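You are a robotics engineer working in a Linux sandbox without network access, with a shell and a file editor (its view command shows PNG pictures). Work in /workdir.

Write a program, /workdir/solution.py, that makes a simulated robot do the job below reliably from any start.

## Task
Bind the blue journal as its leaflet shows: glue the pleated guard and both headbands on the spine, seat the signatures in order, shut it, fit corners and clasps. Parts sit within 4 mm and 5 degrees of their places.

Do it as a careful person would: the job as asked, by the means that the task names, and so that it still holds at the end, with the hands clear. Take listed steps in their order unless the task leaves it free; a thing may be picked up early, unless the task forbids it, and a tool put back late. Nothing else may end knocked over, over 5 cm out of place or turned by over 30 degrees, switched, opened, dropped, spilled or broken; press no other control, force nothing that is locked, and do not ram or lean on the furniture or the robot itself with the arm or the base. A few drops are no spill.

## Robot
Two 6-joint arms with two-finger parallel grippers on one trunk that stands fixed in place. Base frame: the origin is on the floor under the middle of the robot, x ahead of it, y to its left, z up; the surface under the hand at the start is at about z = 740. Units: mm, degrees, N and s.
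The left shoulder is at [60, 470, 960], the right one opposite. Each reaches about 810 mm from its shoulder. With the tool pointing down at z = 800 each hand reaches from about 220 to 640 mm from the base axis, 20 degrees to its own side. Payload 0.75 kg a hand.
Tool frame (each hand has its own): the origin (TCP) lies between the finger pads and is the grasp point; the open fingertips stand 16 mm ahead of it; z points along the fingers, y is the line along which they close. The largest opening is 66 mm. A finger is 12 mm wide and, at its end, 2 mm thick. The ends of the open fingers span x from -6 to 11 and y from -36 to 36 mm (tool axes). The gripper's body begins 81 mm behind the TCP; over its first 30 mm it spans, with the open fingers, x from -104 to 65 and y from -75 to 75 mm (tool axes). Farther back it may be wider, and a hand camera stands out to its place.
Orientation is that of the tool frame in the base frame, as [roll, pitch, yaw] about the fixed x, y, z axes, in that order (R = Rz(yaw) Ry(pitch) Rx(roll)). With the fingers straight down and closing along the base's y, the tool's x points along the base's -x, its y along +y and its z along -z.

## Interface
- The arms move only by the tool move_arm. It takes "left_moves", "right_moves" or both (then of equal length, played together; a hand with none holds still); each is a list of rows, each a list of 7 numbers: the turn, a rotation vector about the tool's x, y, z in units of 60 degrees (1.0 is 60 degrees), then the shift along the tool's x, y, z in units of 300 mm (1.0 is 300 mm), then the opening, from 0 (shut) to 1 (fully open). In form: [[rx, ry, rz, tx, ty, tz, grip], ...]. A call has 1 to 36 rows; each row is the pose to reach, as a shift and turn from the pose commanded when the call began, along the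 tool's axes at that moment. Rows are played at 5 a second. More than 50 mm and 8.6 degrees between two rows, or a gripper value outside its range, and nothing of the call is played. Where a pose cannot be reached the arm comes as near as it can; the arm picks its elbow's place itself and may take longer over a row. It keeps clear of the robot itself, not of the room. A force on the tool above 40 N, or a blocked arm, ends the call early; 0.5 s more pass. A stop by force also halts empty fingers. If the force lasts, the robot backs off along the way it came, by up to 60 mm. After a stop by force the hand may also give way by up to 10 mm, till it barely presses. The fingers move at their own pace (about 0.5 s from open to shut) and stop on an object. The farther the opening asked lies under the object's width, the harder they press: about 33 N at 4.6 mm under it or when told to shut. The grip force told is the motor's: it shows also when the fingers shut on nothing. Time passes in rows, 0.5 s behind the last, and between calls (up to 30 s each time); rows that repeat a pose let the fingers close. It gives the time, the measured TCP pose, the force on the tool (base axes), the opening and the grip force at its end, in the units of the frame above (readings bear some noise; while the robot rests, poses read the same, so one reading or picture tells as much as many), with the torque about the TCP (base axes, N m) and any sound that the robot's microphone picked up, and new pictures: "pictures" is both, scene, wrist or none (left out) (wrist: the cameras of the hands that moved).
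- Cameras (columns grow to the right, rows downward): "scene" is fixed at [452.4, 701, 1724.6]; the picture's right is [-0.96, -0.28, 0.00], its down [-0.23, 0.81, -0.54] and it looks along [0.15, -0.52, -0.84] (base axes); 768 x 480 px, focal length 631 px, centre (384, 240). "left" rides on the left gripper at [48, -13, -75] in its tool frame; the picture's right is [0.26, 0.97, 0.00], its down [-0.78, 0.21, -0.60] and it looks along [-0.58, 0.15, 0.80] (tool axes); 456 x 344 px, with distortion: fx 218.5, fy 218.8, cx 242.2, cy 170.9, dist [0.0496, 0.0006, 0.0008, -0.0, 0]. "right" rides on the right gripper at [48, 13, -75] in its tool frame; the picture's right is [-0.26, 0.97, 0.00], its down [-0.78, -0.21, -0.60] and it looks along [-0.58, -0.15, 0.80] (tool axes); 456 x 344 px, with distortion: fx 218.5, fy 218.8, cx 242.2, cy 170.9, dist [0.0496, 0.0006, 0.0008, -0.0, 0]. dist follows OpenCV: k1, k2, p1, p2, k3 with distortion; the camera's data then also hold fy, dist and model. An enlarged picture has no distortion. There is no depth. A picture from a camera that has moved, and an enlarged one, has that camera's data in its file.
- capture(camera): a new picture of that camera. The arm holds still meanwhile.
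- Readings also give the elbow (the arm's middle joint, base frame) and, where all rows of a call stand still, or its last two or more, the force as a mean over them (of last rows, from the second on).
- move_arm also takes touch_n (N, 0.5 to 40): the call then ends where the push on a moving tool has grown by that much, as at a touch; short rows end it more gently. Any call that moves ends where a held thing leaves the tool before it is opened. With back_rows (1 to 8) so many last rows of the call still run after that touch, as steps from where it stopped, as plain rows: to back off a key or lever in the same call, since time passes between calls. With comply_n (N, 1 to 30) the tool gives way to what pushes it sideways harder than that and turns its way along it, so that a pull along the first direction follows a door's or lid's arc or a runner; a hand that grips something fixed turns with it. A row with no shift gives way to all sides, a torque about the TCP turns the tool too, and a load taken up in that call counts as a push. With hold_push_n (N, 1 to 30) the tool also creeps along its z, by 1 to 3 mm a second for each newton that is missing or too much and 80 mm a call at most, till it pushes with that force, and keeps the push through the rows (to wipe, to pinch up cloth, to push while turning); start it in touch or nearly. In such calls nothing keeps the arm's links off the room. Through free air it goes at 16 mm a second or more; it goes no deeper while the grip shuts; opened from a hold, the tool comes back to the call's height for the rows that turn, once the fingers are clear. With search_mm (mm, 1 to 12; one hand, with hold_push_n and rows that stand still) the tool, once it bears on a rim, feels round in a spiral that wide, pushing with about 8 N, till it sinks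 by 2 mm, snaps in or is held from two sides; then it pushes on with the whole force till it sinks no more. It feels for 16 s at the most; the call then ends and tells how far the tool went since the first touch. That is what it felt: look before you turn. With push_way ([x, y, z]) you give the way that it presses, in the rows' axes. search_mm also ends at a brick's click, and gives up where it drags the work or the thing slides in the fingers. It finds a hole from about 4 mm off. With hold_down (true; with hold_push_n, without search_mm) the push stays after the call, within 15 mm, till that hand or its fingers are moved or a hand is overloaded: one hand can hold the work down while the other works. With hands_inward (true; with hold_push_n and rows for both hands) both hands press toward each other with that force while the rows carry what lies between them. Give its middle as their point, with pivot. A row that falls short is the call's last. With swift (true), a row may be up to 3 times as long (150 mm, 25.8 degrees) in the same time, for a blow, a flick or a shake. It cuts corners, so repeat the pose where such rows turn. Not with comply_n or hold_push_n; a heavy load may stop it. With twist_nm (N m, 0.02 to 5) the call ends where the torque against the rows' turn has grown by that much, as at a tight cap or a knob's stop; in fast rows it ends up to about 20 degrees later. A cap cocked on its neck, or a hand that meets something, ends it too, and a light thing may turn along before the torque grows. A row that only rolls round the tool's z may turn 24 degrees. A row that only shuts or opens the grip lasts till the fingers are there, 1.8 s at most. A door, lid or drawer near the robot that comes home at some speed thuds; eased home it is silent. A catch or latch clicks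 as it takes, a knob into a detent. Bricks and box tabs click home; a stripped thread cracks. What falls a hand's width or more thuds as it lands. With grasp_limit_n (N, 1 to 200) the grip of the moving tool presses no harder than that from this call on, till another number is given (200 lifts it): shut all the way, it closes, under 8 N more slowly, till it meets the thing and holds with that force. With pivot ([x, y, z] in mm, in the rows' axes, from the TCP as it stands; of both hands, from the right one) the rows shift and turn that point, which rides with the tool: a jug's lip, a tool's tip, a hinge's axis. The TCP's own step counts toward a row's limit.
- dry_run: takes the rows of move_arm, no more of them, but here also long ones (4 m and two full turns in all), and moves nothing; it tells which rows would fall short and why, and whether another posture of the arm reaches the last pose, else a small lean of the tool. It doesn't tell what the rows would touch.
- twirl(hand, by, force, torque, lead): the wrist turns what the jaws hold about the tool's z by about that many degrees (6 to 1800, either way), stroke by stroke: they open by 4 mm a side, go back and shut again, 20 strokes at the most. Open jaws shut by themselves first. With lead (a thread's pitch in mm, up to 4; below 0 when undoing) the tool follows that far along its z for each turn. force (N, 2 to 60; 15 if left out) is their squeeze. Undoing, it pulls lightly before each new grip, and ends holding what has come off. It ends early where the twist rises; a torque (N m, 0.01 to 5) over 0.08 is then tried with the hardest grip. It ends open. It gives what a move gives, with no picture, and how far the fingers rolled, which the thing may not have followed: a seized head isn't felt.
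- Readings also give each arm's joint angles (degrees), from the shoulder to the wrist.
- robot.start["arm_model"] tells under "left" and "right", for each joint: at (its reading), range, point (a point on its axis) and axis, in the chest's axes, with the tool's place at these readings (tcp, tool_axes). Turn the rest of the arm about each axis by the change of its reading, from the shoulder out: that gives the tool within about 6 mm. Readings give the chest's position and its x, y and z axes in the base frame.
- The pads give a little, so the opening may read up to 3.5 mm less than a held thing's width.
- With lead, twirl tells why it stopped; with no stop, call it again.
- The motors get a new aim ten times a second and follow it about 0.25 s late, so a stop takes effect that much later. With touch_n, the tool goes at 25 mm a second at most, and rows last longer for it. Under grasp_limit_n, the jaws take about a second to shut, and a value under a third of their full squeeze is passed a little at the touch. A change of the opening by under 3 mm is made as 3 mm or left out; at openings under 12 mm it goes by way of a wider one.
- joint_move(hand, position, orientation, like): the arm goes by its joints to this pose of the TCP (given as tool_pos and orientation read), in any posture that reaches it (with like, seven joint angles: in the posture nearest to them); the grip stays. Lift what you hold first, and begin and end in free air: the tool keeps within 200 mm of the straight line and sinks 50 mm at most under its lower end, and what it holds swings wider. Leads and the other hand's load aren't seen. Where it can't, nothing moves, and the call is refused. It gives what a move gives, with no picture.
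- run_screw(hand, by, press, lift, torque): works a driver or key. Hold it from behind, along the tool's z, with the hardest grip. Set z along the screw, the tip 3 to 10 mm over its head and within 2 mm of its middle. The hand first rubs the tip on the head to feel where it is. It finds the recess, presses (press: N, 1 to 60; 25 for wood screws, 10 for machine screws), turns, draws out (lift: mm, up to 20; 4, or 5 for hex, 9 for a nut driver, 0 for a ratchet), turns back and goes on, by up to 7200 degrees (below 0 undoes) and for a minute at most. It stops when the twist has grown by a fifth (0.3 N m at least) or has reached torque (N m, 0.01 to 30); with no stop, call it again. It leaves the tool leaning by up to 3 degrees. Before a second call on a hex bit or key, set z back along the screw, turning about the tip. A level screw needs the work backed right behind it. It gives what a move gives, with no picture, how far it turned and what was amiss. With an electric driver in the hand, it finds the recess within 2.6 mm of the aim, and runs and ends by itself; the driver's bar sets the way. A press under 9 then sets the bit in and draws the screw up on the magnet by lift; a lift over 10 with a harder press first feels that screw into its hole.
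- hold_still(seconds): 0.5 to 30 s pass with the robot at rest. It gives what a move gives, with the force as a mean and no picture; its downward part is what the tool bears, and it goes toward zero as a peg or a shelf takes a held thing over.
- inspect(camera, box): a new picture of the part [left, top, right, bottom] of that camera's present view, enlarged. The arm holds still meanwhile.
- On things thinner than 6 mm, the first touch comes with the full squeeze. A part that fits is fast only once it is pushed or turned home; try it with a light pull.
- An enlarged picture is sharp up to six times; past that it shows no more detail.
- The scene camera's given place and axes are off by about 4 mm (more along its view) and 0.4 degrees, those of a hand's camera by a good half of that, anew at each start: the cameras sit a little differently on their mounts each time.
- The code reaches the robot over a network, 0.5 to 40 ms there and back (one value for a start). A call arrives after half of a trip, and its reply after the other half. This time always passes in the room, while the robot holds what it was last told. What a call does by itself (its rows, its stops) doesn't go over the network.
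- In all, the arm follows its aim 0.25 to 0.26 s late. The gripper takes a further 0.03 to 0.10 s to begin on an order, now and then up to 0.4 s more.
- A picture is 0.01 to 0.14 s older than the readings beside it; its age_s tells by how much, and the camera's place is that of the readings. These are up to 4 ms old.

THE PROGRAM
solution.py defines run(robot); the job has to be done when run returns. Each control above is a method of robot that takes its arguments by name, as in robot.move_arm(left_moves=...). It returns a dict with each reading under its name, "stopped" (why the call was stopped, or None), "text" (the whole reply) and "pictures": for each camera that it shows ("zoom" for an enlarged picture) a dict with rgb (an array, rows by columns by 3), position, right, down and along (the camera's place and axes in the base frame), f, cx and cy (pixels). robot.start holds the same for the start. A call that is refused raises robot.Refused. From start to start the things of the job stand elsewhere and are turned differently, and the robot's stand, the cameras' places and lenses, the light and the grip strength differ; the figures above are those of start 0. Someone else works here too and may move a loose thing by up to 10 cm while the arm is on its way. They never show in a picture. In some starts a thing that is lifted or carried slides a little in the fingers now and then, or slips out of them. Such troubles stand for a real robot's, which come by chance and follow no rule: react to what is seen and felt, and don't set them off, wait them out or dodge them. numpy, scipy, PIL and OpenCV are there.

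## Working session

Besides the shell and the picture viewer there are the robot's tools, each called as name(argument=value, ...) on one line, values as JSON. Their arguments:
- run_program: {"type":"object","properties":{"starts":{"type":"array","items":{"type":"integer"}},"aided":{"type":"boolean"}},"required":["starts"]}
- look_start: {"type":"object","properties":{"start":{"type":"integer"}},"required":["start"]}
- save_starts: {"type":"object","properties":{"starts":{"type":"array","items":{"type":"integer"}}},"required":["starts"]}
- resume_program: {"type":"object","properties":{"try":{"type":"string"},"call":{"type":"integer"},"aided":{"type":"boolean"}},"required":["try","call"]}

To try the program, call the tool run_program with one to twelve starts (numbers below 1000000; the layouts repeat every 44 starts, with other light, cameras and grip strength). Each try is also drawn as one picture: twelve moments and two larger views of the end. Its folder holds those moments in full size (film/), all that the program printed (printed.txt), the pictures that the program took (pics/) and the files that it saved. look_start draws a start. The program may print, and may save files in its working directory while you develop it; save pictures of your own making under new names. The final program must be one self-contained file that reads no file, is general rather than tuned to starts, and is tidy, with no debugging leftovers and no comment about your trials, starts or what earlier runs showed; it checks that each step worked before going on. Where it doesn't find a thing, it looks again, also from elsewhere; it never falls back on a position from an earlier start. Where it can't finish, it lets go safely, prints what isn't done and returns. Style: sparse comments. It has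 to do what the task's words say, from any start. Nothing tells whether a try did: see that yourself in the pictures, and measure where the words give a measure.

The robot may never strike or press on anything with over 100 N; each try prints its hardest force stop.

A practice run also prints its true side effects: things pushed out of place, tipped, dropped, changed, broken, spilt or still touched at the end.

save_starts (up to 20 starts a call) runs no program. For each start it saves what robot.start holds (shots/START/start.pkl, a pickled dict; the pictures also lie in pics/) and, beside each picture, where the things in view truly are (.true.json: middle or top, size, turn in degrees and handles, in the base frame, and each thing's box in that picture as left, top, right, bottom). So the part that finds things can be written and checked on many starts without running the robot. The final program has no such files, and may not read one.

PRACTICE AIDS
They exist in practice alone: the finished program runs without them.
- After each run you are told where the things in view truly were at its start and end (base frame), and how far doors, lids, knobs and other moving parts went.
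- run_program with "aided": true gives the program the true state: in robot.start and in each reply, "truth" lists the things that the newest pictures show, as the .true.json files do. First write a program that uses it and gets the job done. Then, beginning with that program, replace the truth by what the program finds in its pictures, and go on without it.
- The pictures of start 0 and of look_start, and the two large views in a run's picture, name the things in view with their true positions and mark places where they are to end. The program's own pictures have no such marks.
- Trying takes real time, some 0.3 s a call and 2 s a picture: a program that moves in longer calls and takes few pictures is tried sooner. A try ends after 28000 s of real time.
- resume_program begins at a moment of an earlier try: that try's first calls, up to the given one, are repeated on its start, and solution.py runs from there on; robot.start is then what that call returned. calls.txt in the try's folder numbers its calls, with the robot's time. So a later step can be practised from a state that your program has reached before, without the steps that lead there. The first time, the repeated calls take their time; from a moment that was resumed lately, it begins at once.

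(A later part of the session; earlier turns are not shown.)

```bash
cd /workdir; ls runs/082_start2001 runs/082_start2009; ls runs/082_start2001/pics | wc -l; ls runs/082_start2001/pics | tail -100 | tr '\n' ' '; echo; ls runs/082_start2009/pics | tr '\n' ' '
```

```text
runs/082_start2001:
calls.txt
film
film.png
pics
printed.txt
solution.py

runs/082_start2009:
calls.txt
film
film.png
pics
printed.txt
solution.py
336
402_zoom.json 402_zoom.png 413_zoom.json 413_zoom.png 414_zoom.json 414_zoom.png 415_zoom.json 415_zoom.png 416_zoom.json 416_zoom.png 417_zoom.json 417_zoom.png 419_zoom.json 419_zoom.png 427_zoom.json 427_zoom.png 428_zoom.json 428_zoom.png 429_zoom.json 429_zoom.png 430_zoom.json 430_zoom.png 431_zoom.json 431_zoom.png 433_zoom.json 433_zoom.png 441_zoom.json 441_zoom.png 442_zoom.json 442_zoom.png 443_zoom.json 443_zoom.png 444_zoom.json 444_zoom.png 445_zoom.json 445_zoom.png 447_zoom.json 447_zoom.png 455_zoom.json 455_zoom.png 456_zoom.json 456_zoom.png 457_zoom.json 457_zoom.png 458_zoom.json 458_zoom.png 459_zoom.json 459_zoom.png 461_zoom.json 461_zoom.png 468_zoom.json 468_zoom.png 469_zoom.json 469_zoom.png 470_zoom.json 470_zoom.png 471_zoom.json 471_zoom.png 472_zoom.json 472_zoom.png 475_zoom.json 475_zoom.png 482_zoom.json 482_zoom.png 483_zoom.json 483_zoom.png 484_zoom.json 484_zoom.png 485_zoom.json 485_zoom.png 486_zoom.json 486_zoom.png 488_zoom.json 488_zoom.png 489_zoom.json 489_zoom.png 517_zoom.json 517_zoom.png 518_zoom.json 518_zoom.png 519_zoom.json 519_zoom.png 520_zoom.json 520_zoom.png 521_zoom.json 521_zoom.png 523_zoom.json 523_zoom.png 528_zoom.json 528_zoom.png 529_zoom.json 529_zoom.png 530_zoom.json 530_zoom.png 531_zoom.json 531_zoom.png 532_zoom.json 532_zoom.png 535_zoom.json 535_zoom.png 
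000_left.json 000_left.png 000_right.json 000_right.png 000_scene.json 000_scene.png 001_zoom.json 001_zoom.png 002_zoom.json 002_zoom.png 003_zoom.json 003_zoom.png 004_zoom.json 004_zoom.png 005_zoom.json 005_zoom.png 006_zoom.json 006_zoom.png 007_zoom.json 007_zoom.png 008_zoom.json 008_zoom.png 009_zoom.json 009_zoom.png 015_zoom.json 015_zoom.png 016_zoom.json 016_zoom.png 017_zoom.json 017_zoom.png 020_zoom.json 020_zoom.png 021_zoom.json 021_zoom.png 023_zoom.json 023_zoom.png 024_zoom.json 024_zoom.png 025_zoom.json 025_zoom.png 028_zoom.json 028_zoom.png 029_zoom.json 029_zoom.png 030_zoom.json 030_zoom.png 031_zoom.json 031_zoom.png 039_zoom.json 039_zoom.png 044_zoom.json 044_zoom.png 045_zoom.json 045_zoom.png 058_zoom.json 058_zoom.png 063_zoom.json 063_zoom.png 064_zoom.json 064_zoom.png 092_zoom.json 092_zoom.png 093_zoom.json 093_zoom.png 097_zoom.json 097_zoom.png 098_zoom.json 098_zoom.png 111_zoom.json 111_zoom.png 112_zoom.json 112_zoom.png 124_zoom.json 124_zoom.png 125_zoom.json 125_zoom.png 127_zoom.json 127_zoom.png 128_zoom.json 128_zoom.png 129_zoom.json 129_zoom.png 131_zoom.json 131_zoom.png 132_zoom.json 132_zoom.png 135_zoom.json 135_zoom.png 136_zoom.json 136_zoom.png 145_zoom.json 145_zoom.png 146_zoom.json 146_zoom.png 147_zoom.json 147_zoom.png 148_zoom.json 148_zoom.png 149_zoom.json 149_zoom.png 152_zoom.json 152_zoom.png 153_zoom.json 153_zoom.png 155_zoom.json 155_zoom.png 156_zoom.json 156_zoom.png 166_zoom.json 166_zoom.png 167_zoom.json 167_zoom.png 168_zoom.json 168_zoom.png 169_zoom.json 169_zoom.png 170_zoom.json 170_zoom.png 172_zoom.json 172_zoom.png 173_zoom.json 173_zoom.png 176_zoom.json 176_zoom.png 177_zoom.json 177_zoom.png 186_zoom.json 186_zoom.png 187_zoom.json 187_zoom.png 188_zoom.json 188_zoom.png 189_zoom.json 189_zoom.png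 190_zoom.json 190_zoom.png 192_zoom.json 192_zoom.png 193_zoom.json 193_zoom.png 196_zoom.json 196_zoom.png 197_zoom.json 197_zoom.png 206_zoom.json 206_zoom.png 207_zoom.json 207_zoom.png 208_zoom.json 208_zoom.png 209_zoom.json 209_zoom.png 210_zoom.json 210_zoom.png 212_zoom.json 212_zoom.png 213_zoom.json 213_zoom.png 215_zoom.json 215_zoom.png 216_zoom.json 216_zoom.png 225_zoom.json 225_zoom.png 226_zoom.json 226_zoom.png 228_zoom.json 228_zoom.png 229_zoom.json 229_zoom.png 230_zoom.json 230_zoom.png 232_zoom.json 232_zoom.png 233_zoom.json 233_zoom.png 235_zoom.json 235_zoom.png 236_zoom.json 236_zoom.png 245_zoom.json 245_zoom.png 246_zoom.json 246_zoom.png 247_zoom.json 247_zoom.png 248_zoom.json 248_zoom.png 249_zoom.json 249_zoom.png 251_zoom.json 251_zoom.png 252_zoom.json 252_zoom.png 255_zoom.json 255_zoom.png 256_zoom.json 256_zoom.png 266_zoom.json 266_zoom.png 267_zoom.json 267_zoom.png 268_zoom.json 268_zoom.png 269_zoom.json 269_zoom.png 270_zoom.json 270_zoom.png 272_zoom.json 272_zoom.png 273_zoom.json 273_zoom.png 275_zoom.json 275_zoom.png 276_zoom.json 276_zoom.png 285_zoom.json 285_zoom.png 286_zoom.json 286_zoom.png 287_zoom.json 287_zoom.png 288_zoom.json 288_zoom.png 289_zoom.json 289_zoom.png 291_zoom.json 291_zoom.png 292_zoom.json 292_zoom.png 295_zoom.json 295_zoom.png 296_zoom.json 296_zoom.png 
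```

View /workdir/runs/082_start2001/film.png

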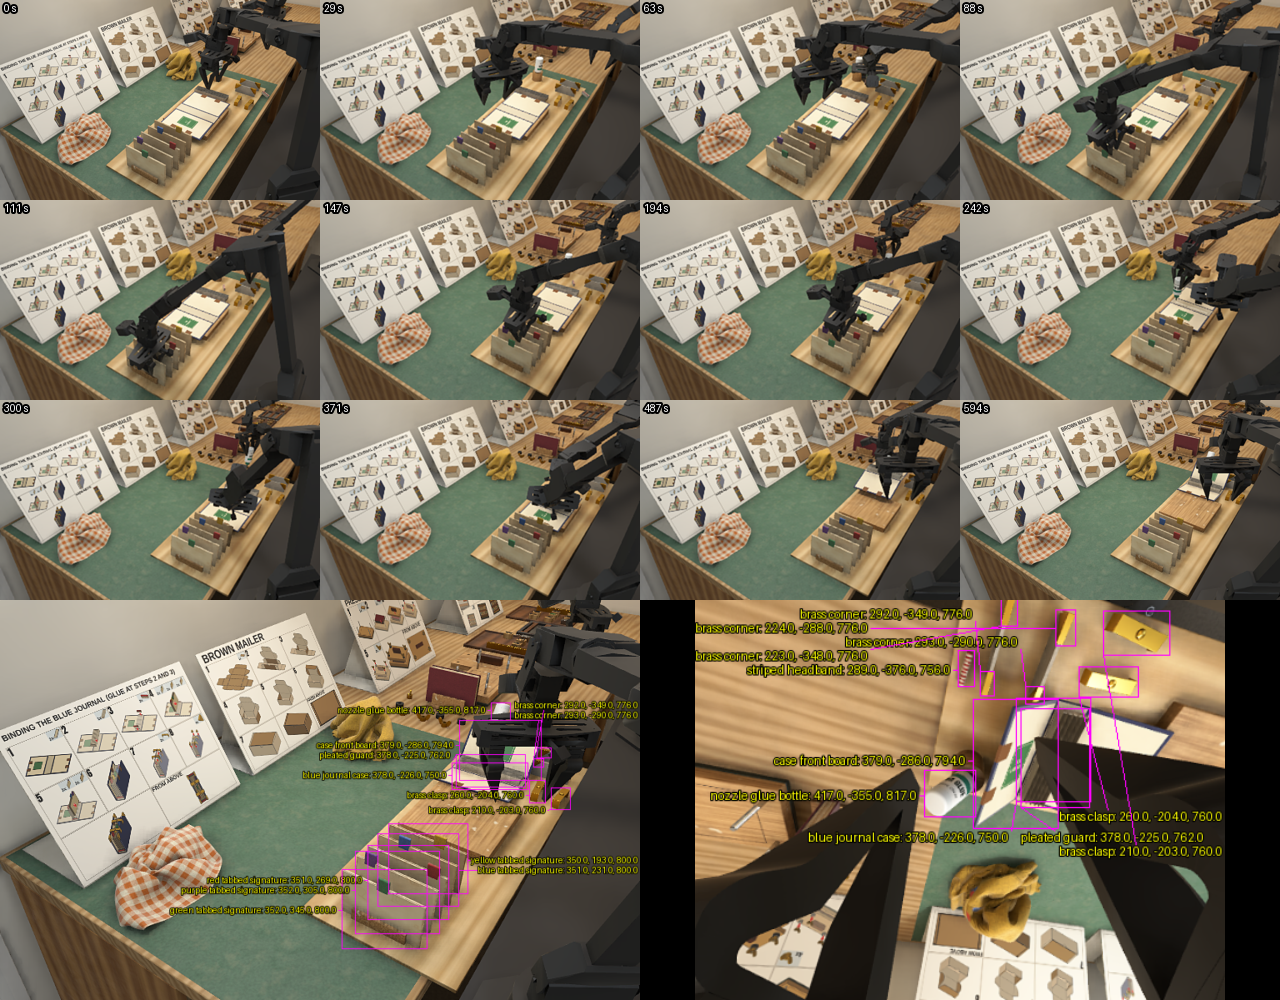

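View /workdir/runs/082_start2009/film.png

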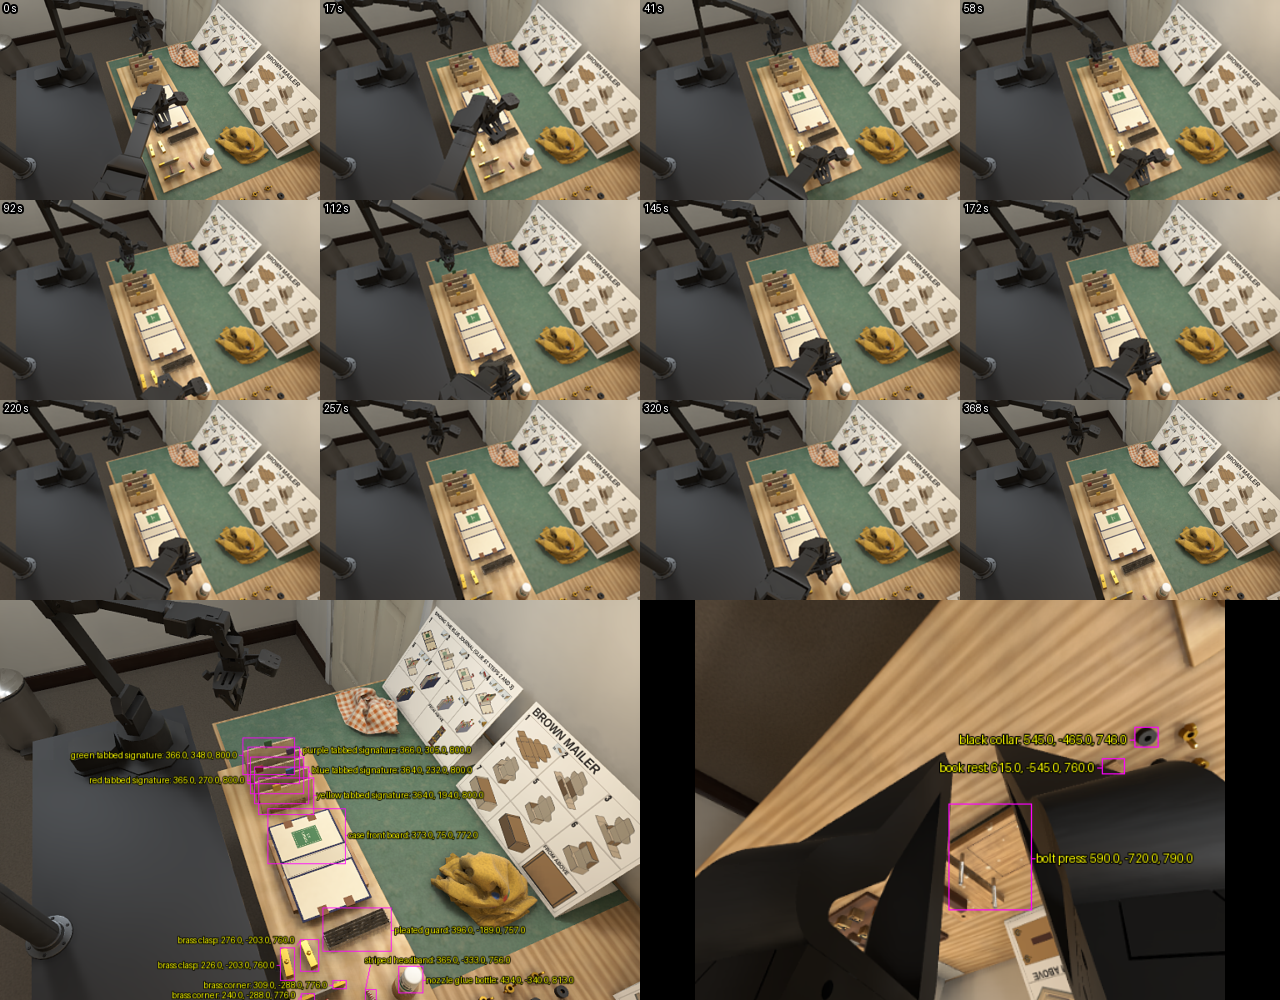

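```bash
cd /workdir && cat mont.py; ls runs/082_start2001/pics | grep png | tr '\n' ' ' | sed 's/_zoom.png//g'; echo; sed -n 325,400p runs/082_start2001/calls.txt | awk '{printf "%s:%s:%s ", $1,$2,substr($4,1,5)}'; P=runs/082_start2009/pics; python3 mont.py 3 1 $P/127_zoom.png $P/135_zoom.png $P/136_zoom.png $P/152_zoom.png $P/153_zoom.png $P/155_zoom.png $P/156_zoom.png $P/173_zoom.png $P/177_zoom.png
```

```text
import sys,glob
from PIL import Image
def mont(fs,out='v/m.png',cols=2,scale=1):
    ims=[Image.open(f).convert('RGB') for f in fs]
    if scale!=1: ims=[i.resize((int(i.width*scale),int(i.height*scale)),Image.LANCZOS) for i in ims]
    w=max(i.width for i in ims);h=max(i.height for i in ims)
    M=Image.new('RGB',(w*min(cols,len(ims)),h*((len(ims)+cols-1)//cols)))
    for k,i in enumerate(ims): M.paste(i,((k%cols)*w,(k//cols)*h))
    M.save(out)
if __name__=='__main__':
    cols=int(sys.argv[1]);sc=float(sys.argv[2]);mont(sys.argv[3:],cols=cols,scale=sc)
000_left.png 000_right.png 000_scene.png 001 002 003 004 005 006 007 008 009 015 016 017 020 021 023 024 025 028 029 030 031 034 035 040 041 046 047 059 060 075 076 085 091 092 102 112 113 136 137 142 143 152 153 163 164 168 169 173 174 188 189 190 191 197 198 199 200 220 221 222 223 224 225 228 229 230 231 237 238 239 240 260 261 262 263 264 265 268 269 293 294 299 300 305 306 321 322 323 324 325 326 327 328 332 333 334 335 336 337 338 339 373 374 375 376 377 388 389 390 391 392 398 399 400 401 402 413 414 415 416 417 419 427 428 429 430 431 433 441 442 443 444 445 447 455 456 457 458 459 461 468 469 470 471 472 475 482 483 484 485 486 488 489 517 518 519 520 521 523 528 529 530 531 532 535 
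325:379.8:move_ 326:380.5:joint 327:381.2:joint 328:382.1:move_ 329:383.4:move_ 330:384.2:joint 331:384.9:joint 332:385.8:move_ 333:387.7:move_ 334:389.2:move_ 335:389.2:inspe 336:389.7:inspe 337:389.8:inspe 338:389.8:inspe 339:389.8:inspe 340:391.3:joint 341:392.1:joint 342:392.8:joint 343:394.7:move_ 344:395.8:move_ 345:398.8:move_ 346:401.6:move_ 347:405.6:move_ 348:409.5:move_ 349:409.5:inspe 350:410.4:inspe 351:410.4:inspe 352:410.7:inspe 353:411.2:inspe 354:414.4:move_ 355:417.1:move_ 356:421.2:move_ 357:425.1:move_ 358:425.1:inspe 359:425.7:inspe 360:425.7:inspe 361:425.7:inspe 362:425.7:inspe 363:427.2:joint 364:427.9:joint 365:428.6:joint 366:430.5:move_ 367:431.6:move_ 368:434.7:move_ 369:437.4:move_ 370:441.4:move_ 371:445.4:move_ 372:445.4:inspe 373:446.2:inspe 374:446.2:inspe 375:446.5:inspe 376:447.0:inspe 377:451.4:move_ 378:451.4:inspe 379:452.7:joint 380:453.4:joint 381:455.4:move_ 382:456.7:move_ 383:458.0:move_ 384:460.8:move_ 385:460.8:inspe 386:461.6:inspe 387:461.7:inspe 388:461.9:inspe 389:462.5:inspe 390:466.9:move_ 391:466.9:inspe 392:468.2:joint 393:468.9:joint 394:469.6:joint 395:471.5:move_ 396:472.8:move_ 397:474.2:move_ 398:476.7:move_ 399:476.8:inspe 400:477.6:inspe 
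```

View /workdir/v/m.png

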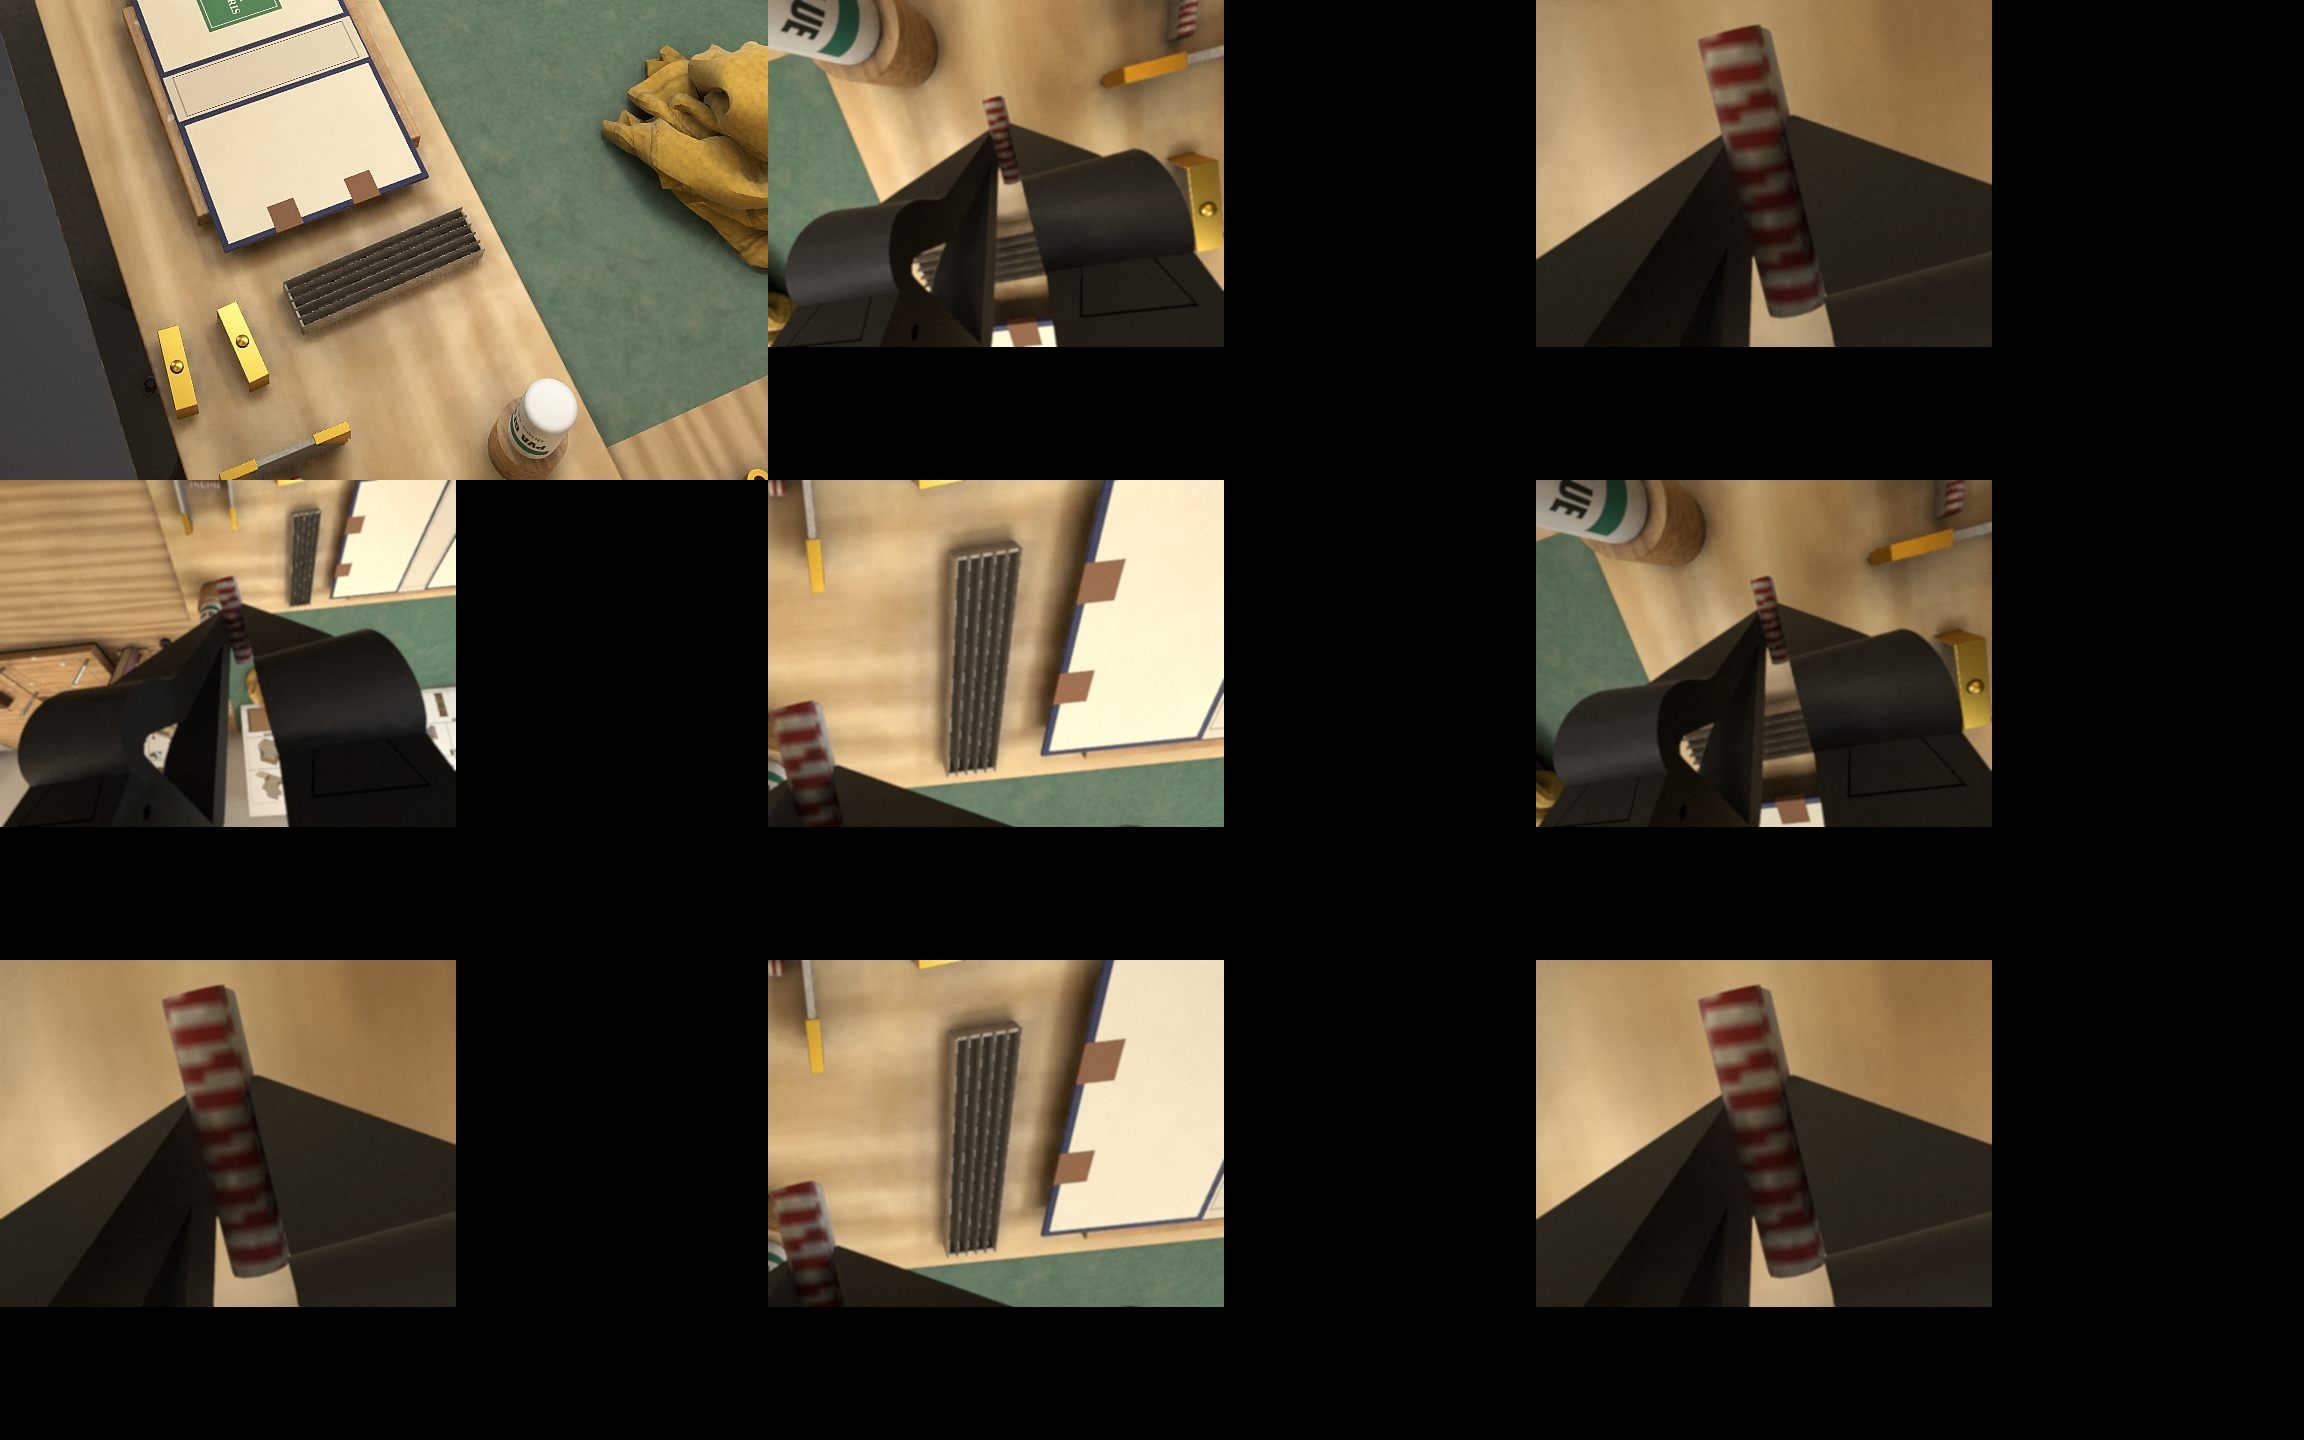

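```bash
cd /workdir && sed -n 278,326p runs/082_start2001/calls.txt | awk '{printf "%s:%s:%s ", $1,$2,substr($4,1,5)}'; P=runs/082_start2001/pics; python3 mont.py 4 0.7 $P/{321,322,325,326,332,333,336,337,338,339,324,328}_zoom.png; cp v/m.png v/m1.png;  python3 mont.py 2 0.8 $P/{373,377,388,392}_zoom.png
```

```text
278:336.5:joint 279:338.4:move_ 280:340.1:move_ 281:342.2:move_ 282:347.5:move_ 283:352.2:move_ 284:352.2:inspe 285:352.3:inspe 286:352.3:inspe 287:352.3:inspe 288:352.3:inspe 289:352.5:inspe 290:352.5:inspe 291:352.5:inspe 292:355.2:move_ 293:356.3:move_ 294:357.0:joint 295:357.0:inspe 296:357.1:inspe 297:357.1:inspe 298:357.1:inspe 299:357.2:inspe 300:357.3:inspe 301:357.3:inspe 302:357.3:inspe 303:359.8:move_ 304:360.6:joint 305:361.3:joint 306:362.6:move_ 307:363.4:joint 308:364.1:joint 309:365.2:move_ 310:365.9:joint 311:366.6:joint 312:367.6:move_ 313:368.6:move_ 314:369.4:joint 315:370.1:joint 316:371.1:move_ 317:372.4:move_ 318:373.1:joint 319:373.9:joint 320:374.8:move_ 321:376.1:move_ 322:376.8:joint 323:377.6:joint 324:378.5:move_ 325:379.8:move_ 326:380.5:joint 
```

View /workdir/v/m1.png

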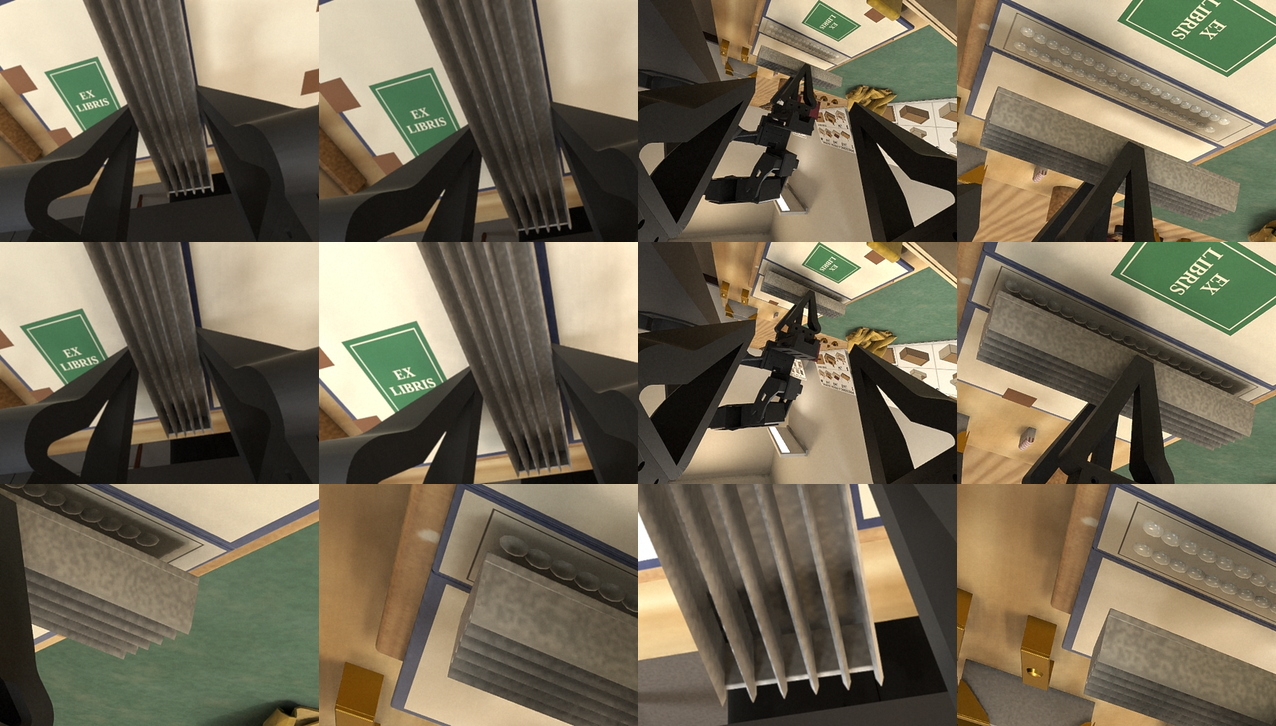

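View /workdir/v/m.png

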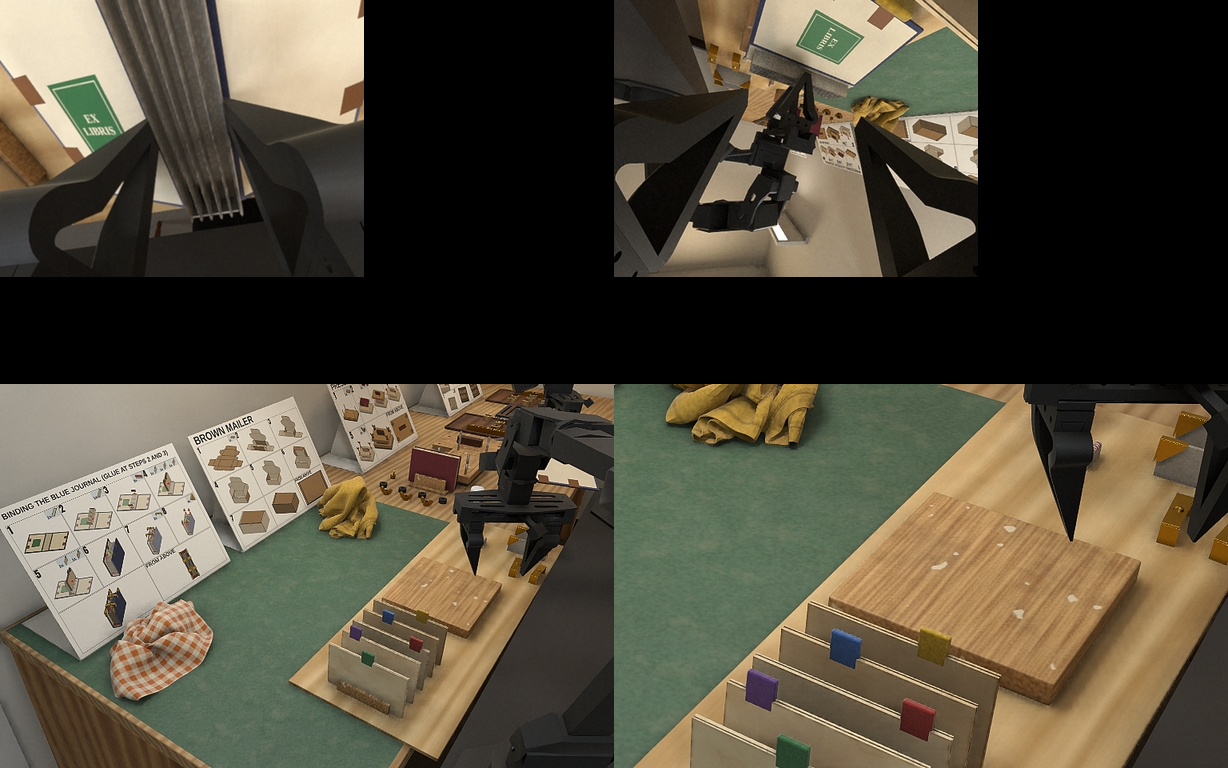

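```bash
cd /workdir && grep -h "GONE" runs/0[4-8]*/log.txt | awk '{print $2,$3,$4,$5,$6,$7,$8,$9,$10,$11,$12}' | cut -c1-120; echo; for d in runs/07[019]_* runs/06[0-9]_*; do [ -f $d/log.txt ] && grep -B1 "letgo.*what=guard" $d/log.txt | head -1 | sed "s|^|$(basename $d) |" | cut -c1-150; done
```

```text
share=0.16 n=114.00 what=headband est=[379.9 -249.0 755.9][0.0 0.0] true=[378.0 -247.0 756.0]y-171T0 
share=0.13 n=112.50 what=headband est=[353.9 -374.8 755.9][0.0 -0.0] true=[351.0 -371.0 756.0]y-146T0 
share=0.06 n=567.93 what=guard est=[465.7 -73.6 757.7][-0.0 0.0] true=[477.0 -70.0 757.0]y-88T0 
share=0.14 n=115.50 what=headband est=[335.6 -309.9 755.9][-0.0 -0.0] true=[337.0 -311.0 756.0]y173T0 
share=0.03 n=241.24 what=guard est=[388.2 -179.9 757.6][-0.0 0.0] true=[389.0 -181.0 757.0]y-88T0 
share=0.19 n=469.95 what=guard est=[389.0 -178.7 757.6][0.0 0.0] true=[392.0 -184.0 757.0]y-88T0 
share=0.23 n=172.50 what=headband est=[415.9 -442.4 755.9][0.0 -0.0] true=[412.0 -446.0 756.0]y99T0 
share=0.21 n=165.00 what=headband est=[355.3 -374.5 755.9][-0.0 -0.0] true=[353.0 -371.0 756.0]y-145T0 
share=0.23 n=100.50 what=headband est=[406.5 -259.1 755.9][-0.0 -0.0] true=[406.0 -263.0 756.0]y-120T0 
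share=0.13 n=127.50 what=headband est=[572.7 -193.2 755.8][0.0 0.0] true=[571.0 -193.0 756.0]y67T0 
share=0.16 n=162.00 what=headband est=[443.4 -160.8 781.9][-0.0 0.0] true=[439.0 -156.0 782.0]y180T0 
share=0.08 n=521.26 what=guard est=[407.2 -179.4 757.6][-0.0 0.0] true=[414.0 -185.0 757.0]y-88T0 
share=0.18 n=158.30 what=guard est=[408.8 -178.7 757.6][-0.0 0.0] true=[413.0 -186.0 757.0]y-88T0 
share=0.23 n=615.00 what=headband est=[370.4 -255.2 755.9][-0.0 0.0] true=[375.0 -257.0 756.0]y-106T0 
share=0.19 n=339.03 what=guard est=[347.2 -217.6 757.6][0.0 -0.0] true=[339.0 -219.0 757.0]y30T0 
share=0.01 n=262.02 what=guard est=[389.1 -179.2 757.6][0.0 0.0] true=[387.0 -174.0 757.0]y-88T0 
share=0.09 n=238.52 what=guard est=[392.7 -176.2 757.7][-0.1 0.0] true=[392.0 -169.0 757.0]y-86T0 
share=0.05 n=126.00 what=headband est=[463.0 -259.1 756.1][-0.1 0.0] true=[459.0 -246.0 756.0]y-60T0 
share=0.09 n=258.02 what=guard est=[392.8 -175.7 757.7][-0.1 0.0] true=[392.0 -169.0 757.0]y-86T0 
share=0.20 n=279.00 what=headband est=[392.5 -261.5 756.1][-0.1 0.0] true=[391.0 -249.0 756.0]y-120T0 
share=0.15 n=126.00 what=clasp est=[272.3 -196.9 760.0][-0.1 0.0] true=[267.0 -189.0 760.0]y-86T0 
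share=0.02 n=114.00 what=guard est=[306.7 147.4 757.6][-0.0 -0.0] true=[295.0 152.0 757.0]y-164T0 
share=0.01 n=90.29 what=guard est=[350.0 -221.6 757.6][0.0 -0.0] true=[340.0 -239.0 757.0]y30T0 
share=0.18 n=153.00 what=guard est=[351.0 -219.5 757.6][0.0 -0.0] true=[343.0 -240.0 757.0]y30T0 
share=0.03 n=97.35 what=guard est=[449.8 -44.5 757.9][-0.1 0.0] true=[442.0 -62.0 757.0]y32T0 
share=0.10 n=168.00 what=headband est=[464.9 -218.4 755.9][-0.0 -0.0] true=[459.0 -241.0 756.0]y-91T0 
share=0.14 n=387.95 what=guard est=[352.6 -229.9 757.5][0.0 0.0] true=[340.0 -240.0 757.0]y30T0 
share=0.08 n=250.50 what=headband        
share=0.19 n=94.50 what=clasp est=[297.0 -243.7 759.8][0.0 0.0] true=[290.0 -254.0 760.0]y-95T0 
share=0.14 n=91.50 what=clasp est=[332.2 -210.4 759.8][-0.0 0.0] true=[341.0 -206.0 760.0]y117T0 
share=0.17 n=172.50 what=clasp est=[272.4 -196.9 759.8][-0.0 0.0] true=[270.0 -197.0 760.0]y-86T0 
share=0.00 n=139.50 what=headband        
share=0.05 n=123.00 what=headband est=[345.6 -374.7 755.9][0.0 -0.0] true=[351.0 -377.0 756.0]y-146T0 
share=0.03 n=336.00 what=clasp        
share=0.14 n=135.00 what=headband est=[456.3 -334.1 755.9][-0.0 -0.0] true=[445.0 -333.0 756.0]y89T0 
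share=0.16 n=127.50 what=headband est=[445.0 -162.3 781.9][-0.0 0.0] true=[438.0 -156.0 782.0]y179T0 
share=0.06 n=118.50 what=headband est=[526.4 -307.8 755.9][-0.0 -0.0] true=[528.0 -295.0 752.0]y-6T90 
share=0.17 n=905.09 what=guard est=[411.1 -186.5 757.6][0.0 0.0] true=[414.0 -185.0 757.0]y-88T0 
share=0.20 n=166.50 what=headband est=[383.2 -96.6 781.8][0.0 -0.0] true=[384.0 -101.0 782.0]y90T0 
share=0.12 n=129.00 what=headband est=[375.3 -267.0 755.9][-0.0 -0.0] true=[373.0 -268.0 756.0]y-9T0 
share=0.23 n=91.50 what=clasp est=[374.6 -200.5 759.8][-0.0 0.0] true=[373.0 -201.0 760.0]y-103T0 
share=0.03 n=145.79 what=guard est=[426.3 -119.4 757.5][0.0 -0.1] true=[429.0 -100.0 761.0]y179T2 
share=0.09 n=213.29 what=guard est=[390.4 -178.5 757.6][-0.0 0.0] true=[400.0 -183.0 757.0]y-88T0 

070_start1103   down 0:0.3,0.2,0.3
070_start1112   down 0:-0.4,-1.1,-1.0 1:-0.6,-1.3,-1.1 1:-0.2,-1.3,-1.2 1:-0.3,0.2,-0.9
070_start1113   down 0:-0.6,-1.3,-1.3 1:-1.0,-0.6,-0.2 1:-0.7,-1.0,1.0 1:0.9,-0.0,1.8
070_start1114   down 0:-0.2,0.3,0.2
070_start1115   down 0:-0.4,0.1,-0.9
070_start1116   down 0:0.0,-0.5,-1.3 1:-1.0,-0.8,-1.7 1:0.2,-0.4,-0.9
070_start1117   down 0:-0.5,-0.6,-1.9 1:-0.2,-0.4,-0.9
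070_start1118   down 0:0.7,0.2,1.3 1:-0.4,-0.9,-1.0 1:-0.4,-1.6,-3.3 1:0.5,-0.3,1.0
070_start1119   down 0:-0.0,0.6,-0.0 1:-0.7,-0.3,-0.2
070_start1120   down 0:-0.8,-0.7,-0.4 1:-0.1,0.2,0.2
070_start1121   down 0:-0.0,0.8,0.7 1:-0.4,-0.6,-0.6 1:-0.2,-0.0,0.3
070_start1122   down 0:0.9,-0.5,1.0 1:-0.3,-0.0,-0.2
071_start1123   down 0:-0.1,0.8,1.0 1:-0.0,0.0,0.1
071_start1124   down 0:1.2,0.1,0.1 1:-0.3,0.1,0.1
071_start1125   down 0:-0.1,-0.3,1.1
071_start1126   down 0:0.2,0.4,-1.2 1:-1.0,-1.6,-2.4 1:-0.4,0.4,0.2
071_start1127   down 0:0.1,-0.7,0.4 1:-0.2,0.2,-1.2
071_start1128   down 0:0.5,0.2,1.0 1:-0.6,-0.5,-0.8 1:0.2,0.0,-1.9
071_start1129   down 0:-0.3,0.3,-0.2
071_start1130   down 0:0.6,0.0,-0.0
071_start1131   down 0:0.4,1.0,1.8 1:-1.3,0.5,-1.3 1:-0.2,-1.1,-0.4 1:-0.3,0.2,-0.5
071_start1132   down 0:0.6,0.9,1.3 1:-0.4,-0.6,-0.9 1:1.0,0.1,0.0
071_start1133   down 0:-0.5,-1.7,-2.5 1:-0.1,-0.8,-1.1 1:-0.7,-1.4,-2.0 1:0.2,0.1,0.7
071_start1134   down 0:-0.2,-1.2,-0.8 1:-0.1,0.2,-0.8
079_start1142   down 0:-1.0,-0.1,-0.2 1:-0.3,-0.8,0.1 1:-1.2,-1.8,-1.4 1:-0.5,-0.3,-0.3
079_start1143   down 0:0.2,0.5,0.8 1:0.1,-0.8,0.2 1:-0.1,-0.2,-0.5
079_start1190   down 0:-0.8,0.7,1.0 1:-0.5,-0.9,-2.1 1:-0.3,-1.0,-2.3 1:1.1,1.1,2.6 1:0.1,0.7,0.7
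079_start1193   down 0:-0.1,-0.3,-0.4
079_start1197   down 0:0.8,0.6,-1.2 1:-1.2,-2.2,-2.9 1:-0.6,1.6,-0.1 1:0.2,-1.0,-0.5 1:1.0,0.3,1.5
079_start1199   down 0:-0.3,0.1,0.4
079_start1204   down 0:0.3,0.5,1.9 1:0.3,0.0,0.5
079_start1208   down 0:0.6,-1.1,-0.4 1:0.5,-1.5,-0.5 1:0.3,-0.5,0.2
079_start1213   down 0:0.2,-0.5,-0.4 1:0.2,-0.5,-0.7
079_start1216   down 0:0.1,-0.4,0.6 1:-0.3,-0.1,-0.7
079_start1229   down 0:-0.9,-1.2,-1.8 1:-0.3,-0.1,0.2
065_start121   down 0:0.2,-1.1,-0.8 1:-0.2,-0.8,0.1 1:-0.2,-0.4,0.5
065_start129   down 0:0.6,1.7,1.2 1:0.1,-0.2,-0.7
065_start173   down 0:-0.9,0.2,-0.4 1:0.7,-1.6,-1.6 1:0.6,-0.3,0.0
065_start76   down 0:0.3,0.2,0.3
065_start77   down 0:0.6,0.4,1.2 1:0.2,0.0,0.7
065_start78   down 0:-0.6,-0.1,0.6
065_start80   down 0:0.5,0.9,0.6 1:-0.1,-0.6,-1.0 1:-0.2,-0.4,-1.2
065_start83   down 0:0.3,-0.8,0.2 1:0.9,-1.3,-1.0 1:-0.6,-0.6,-1.4 1:0.0,-1.0,-1.2 1:-0.8,-0.7,-1.7
065_start84   down 0:-1.6,-0.2,-0.6 1:-0.4,0.4,0.1
065_start85   down 0:0.2,-0.1,-0.7
068_start165   down 0:0.4,-0.1,-0.1
069_start1100   down 0:0.3,0.5,0.5 1:-0.3,-0.3,-0.8
069_start1101   down 0:0.2,-0.7,-0.4 1:-0.5,-1.1,-0.5 1:0.5,0.2,0.8
069_start1102   down 0:-0.8,-0.0,-0.8 1:-0.1,-0.5,-1.4 1:-0.2,-0.7,0.4 1:-0.0,0.2,0.3
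069_start1103   down 0:0.8,-0.3,0.0 1:0.8,-1.2,-0.7 1:0.0,-0.7,-0.5 1:-0.4,-0.2,-1.5
069_start1104   down 0:-1.8,-0.2,-1.4 1:0.0,0.8,0.9 1:-0.2,-0.1,0.6
069_start1105   down 0:0.5,0.3,1.8 1:-0.2,-1.5,-0.3 1:-0.4,-0.1,0.4
069_start1106   down 0:0.3,-0.3,0.8
069_start1107   down 0:-0.2,-0.4,0.5 1:0.9,0.7,1.6 1:-0.8,-0.3,-0.4
069_start1108   down 0:-0.5,-0.3,0.9 1:-1.0,-0.3,0.2 1:-0.5,-1.2,-0.3 1:0.6,-0.6,-1.2
069_start1109   down 0:0.2,-0.8,0.1 1:-0.0,-1.8,-3.2 1:-0.1,2.3,1.4 1:0.4,1.0,0.5 1:0.1,-0.9,-0.0
069_start1110   down 0:0.0,-0.1,0.7
069_start1111   down 0:-0.1,-0.1,-0.7
```

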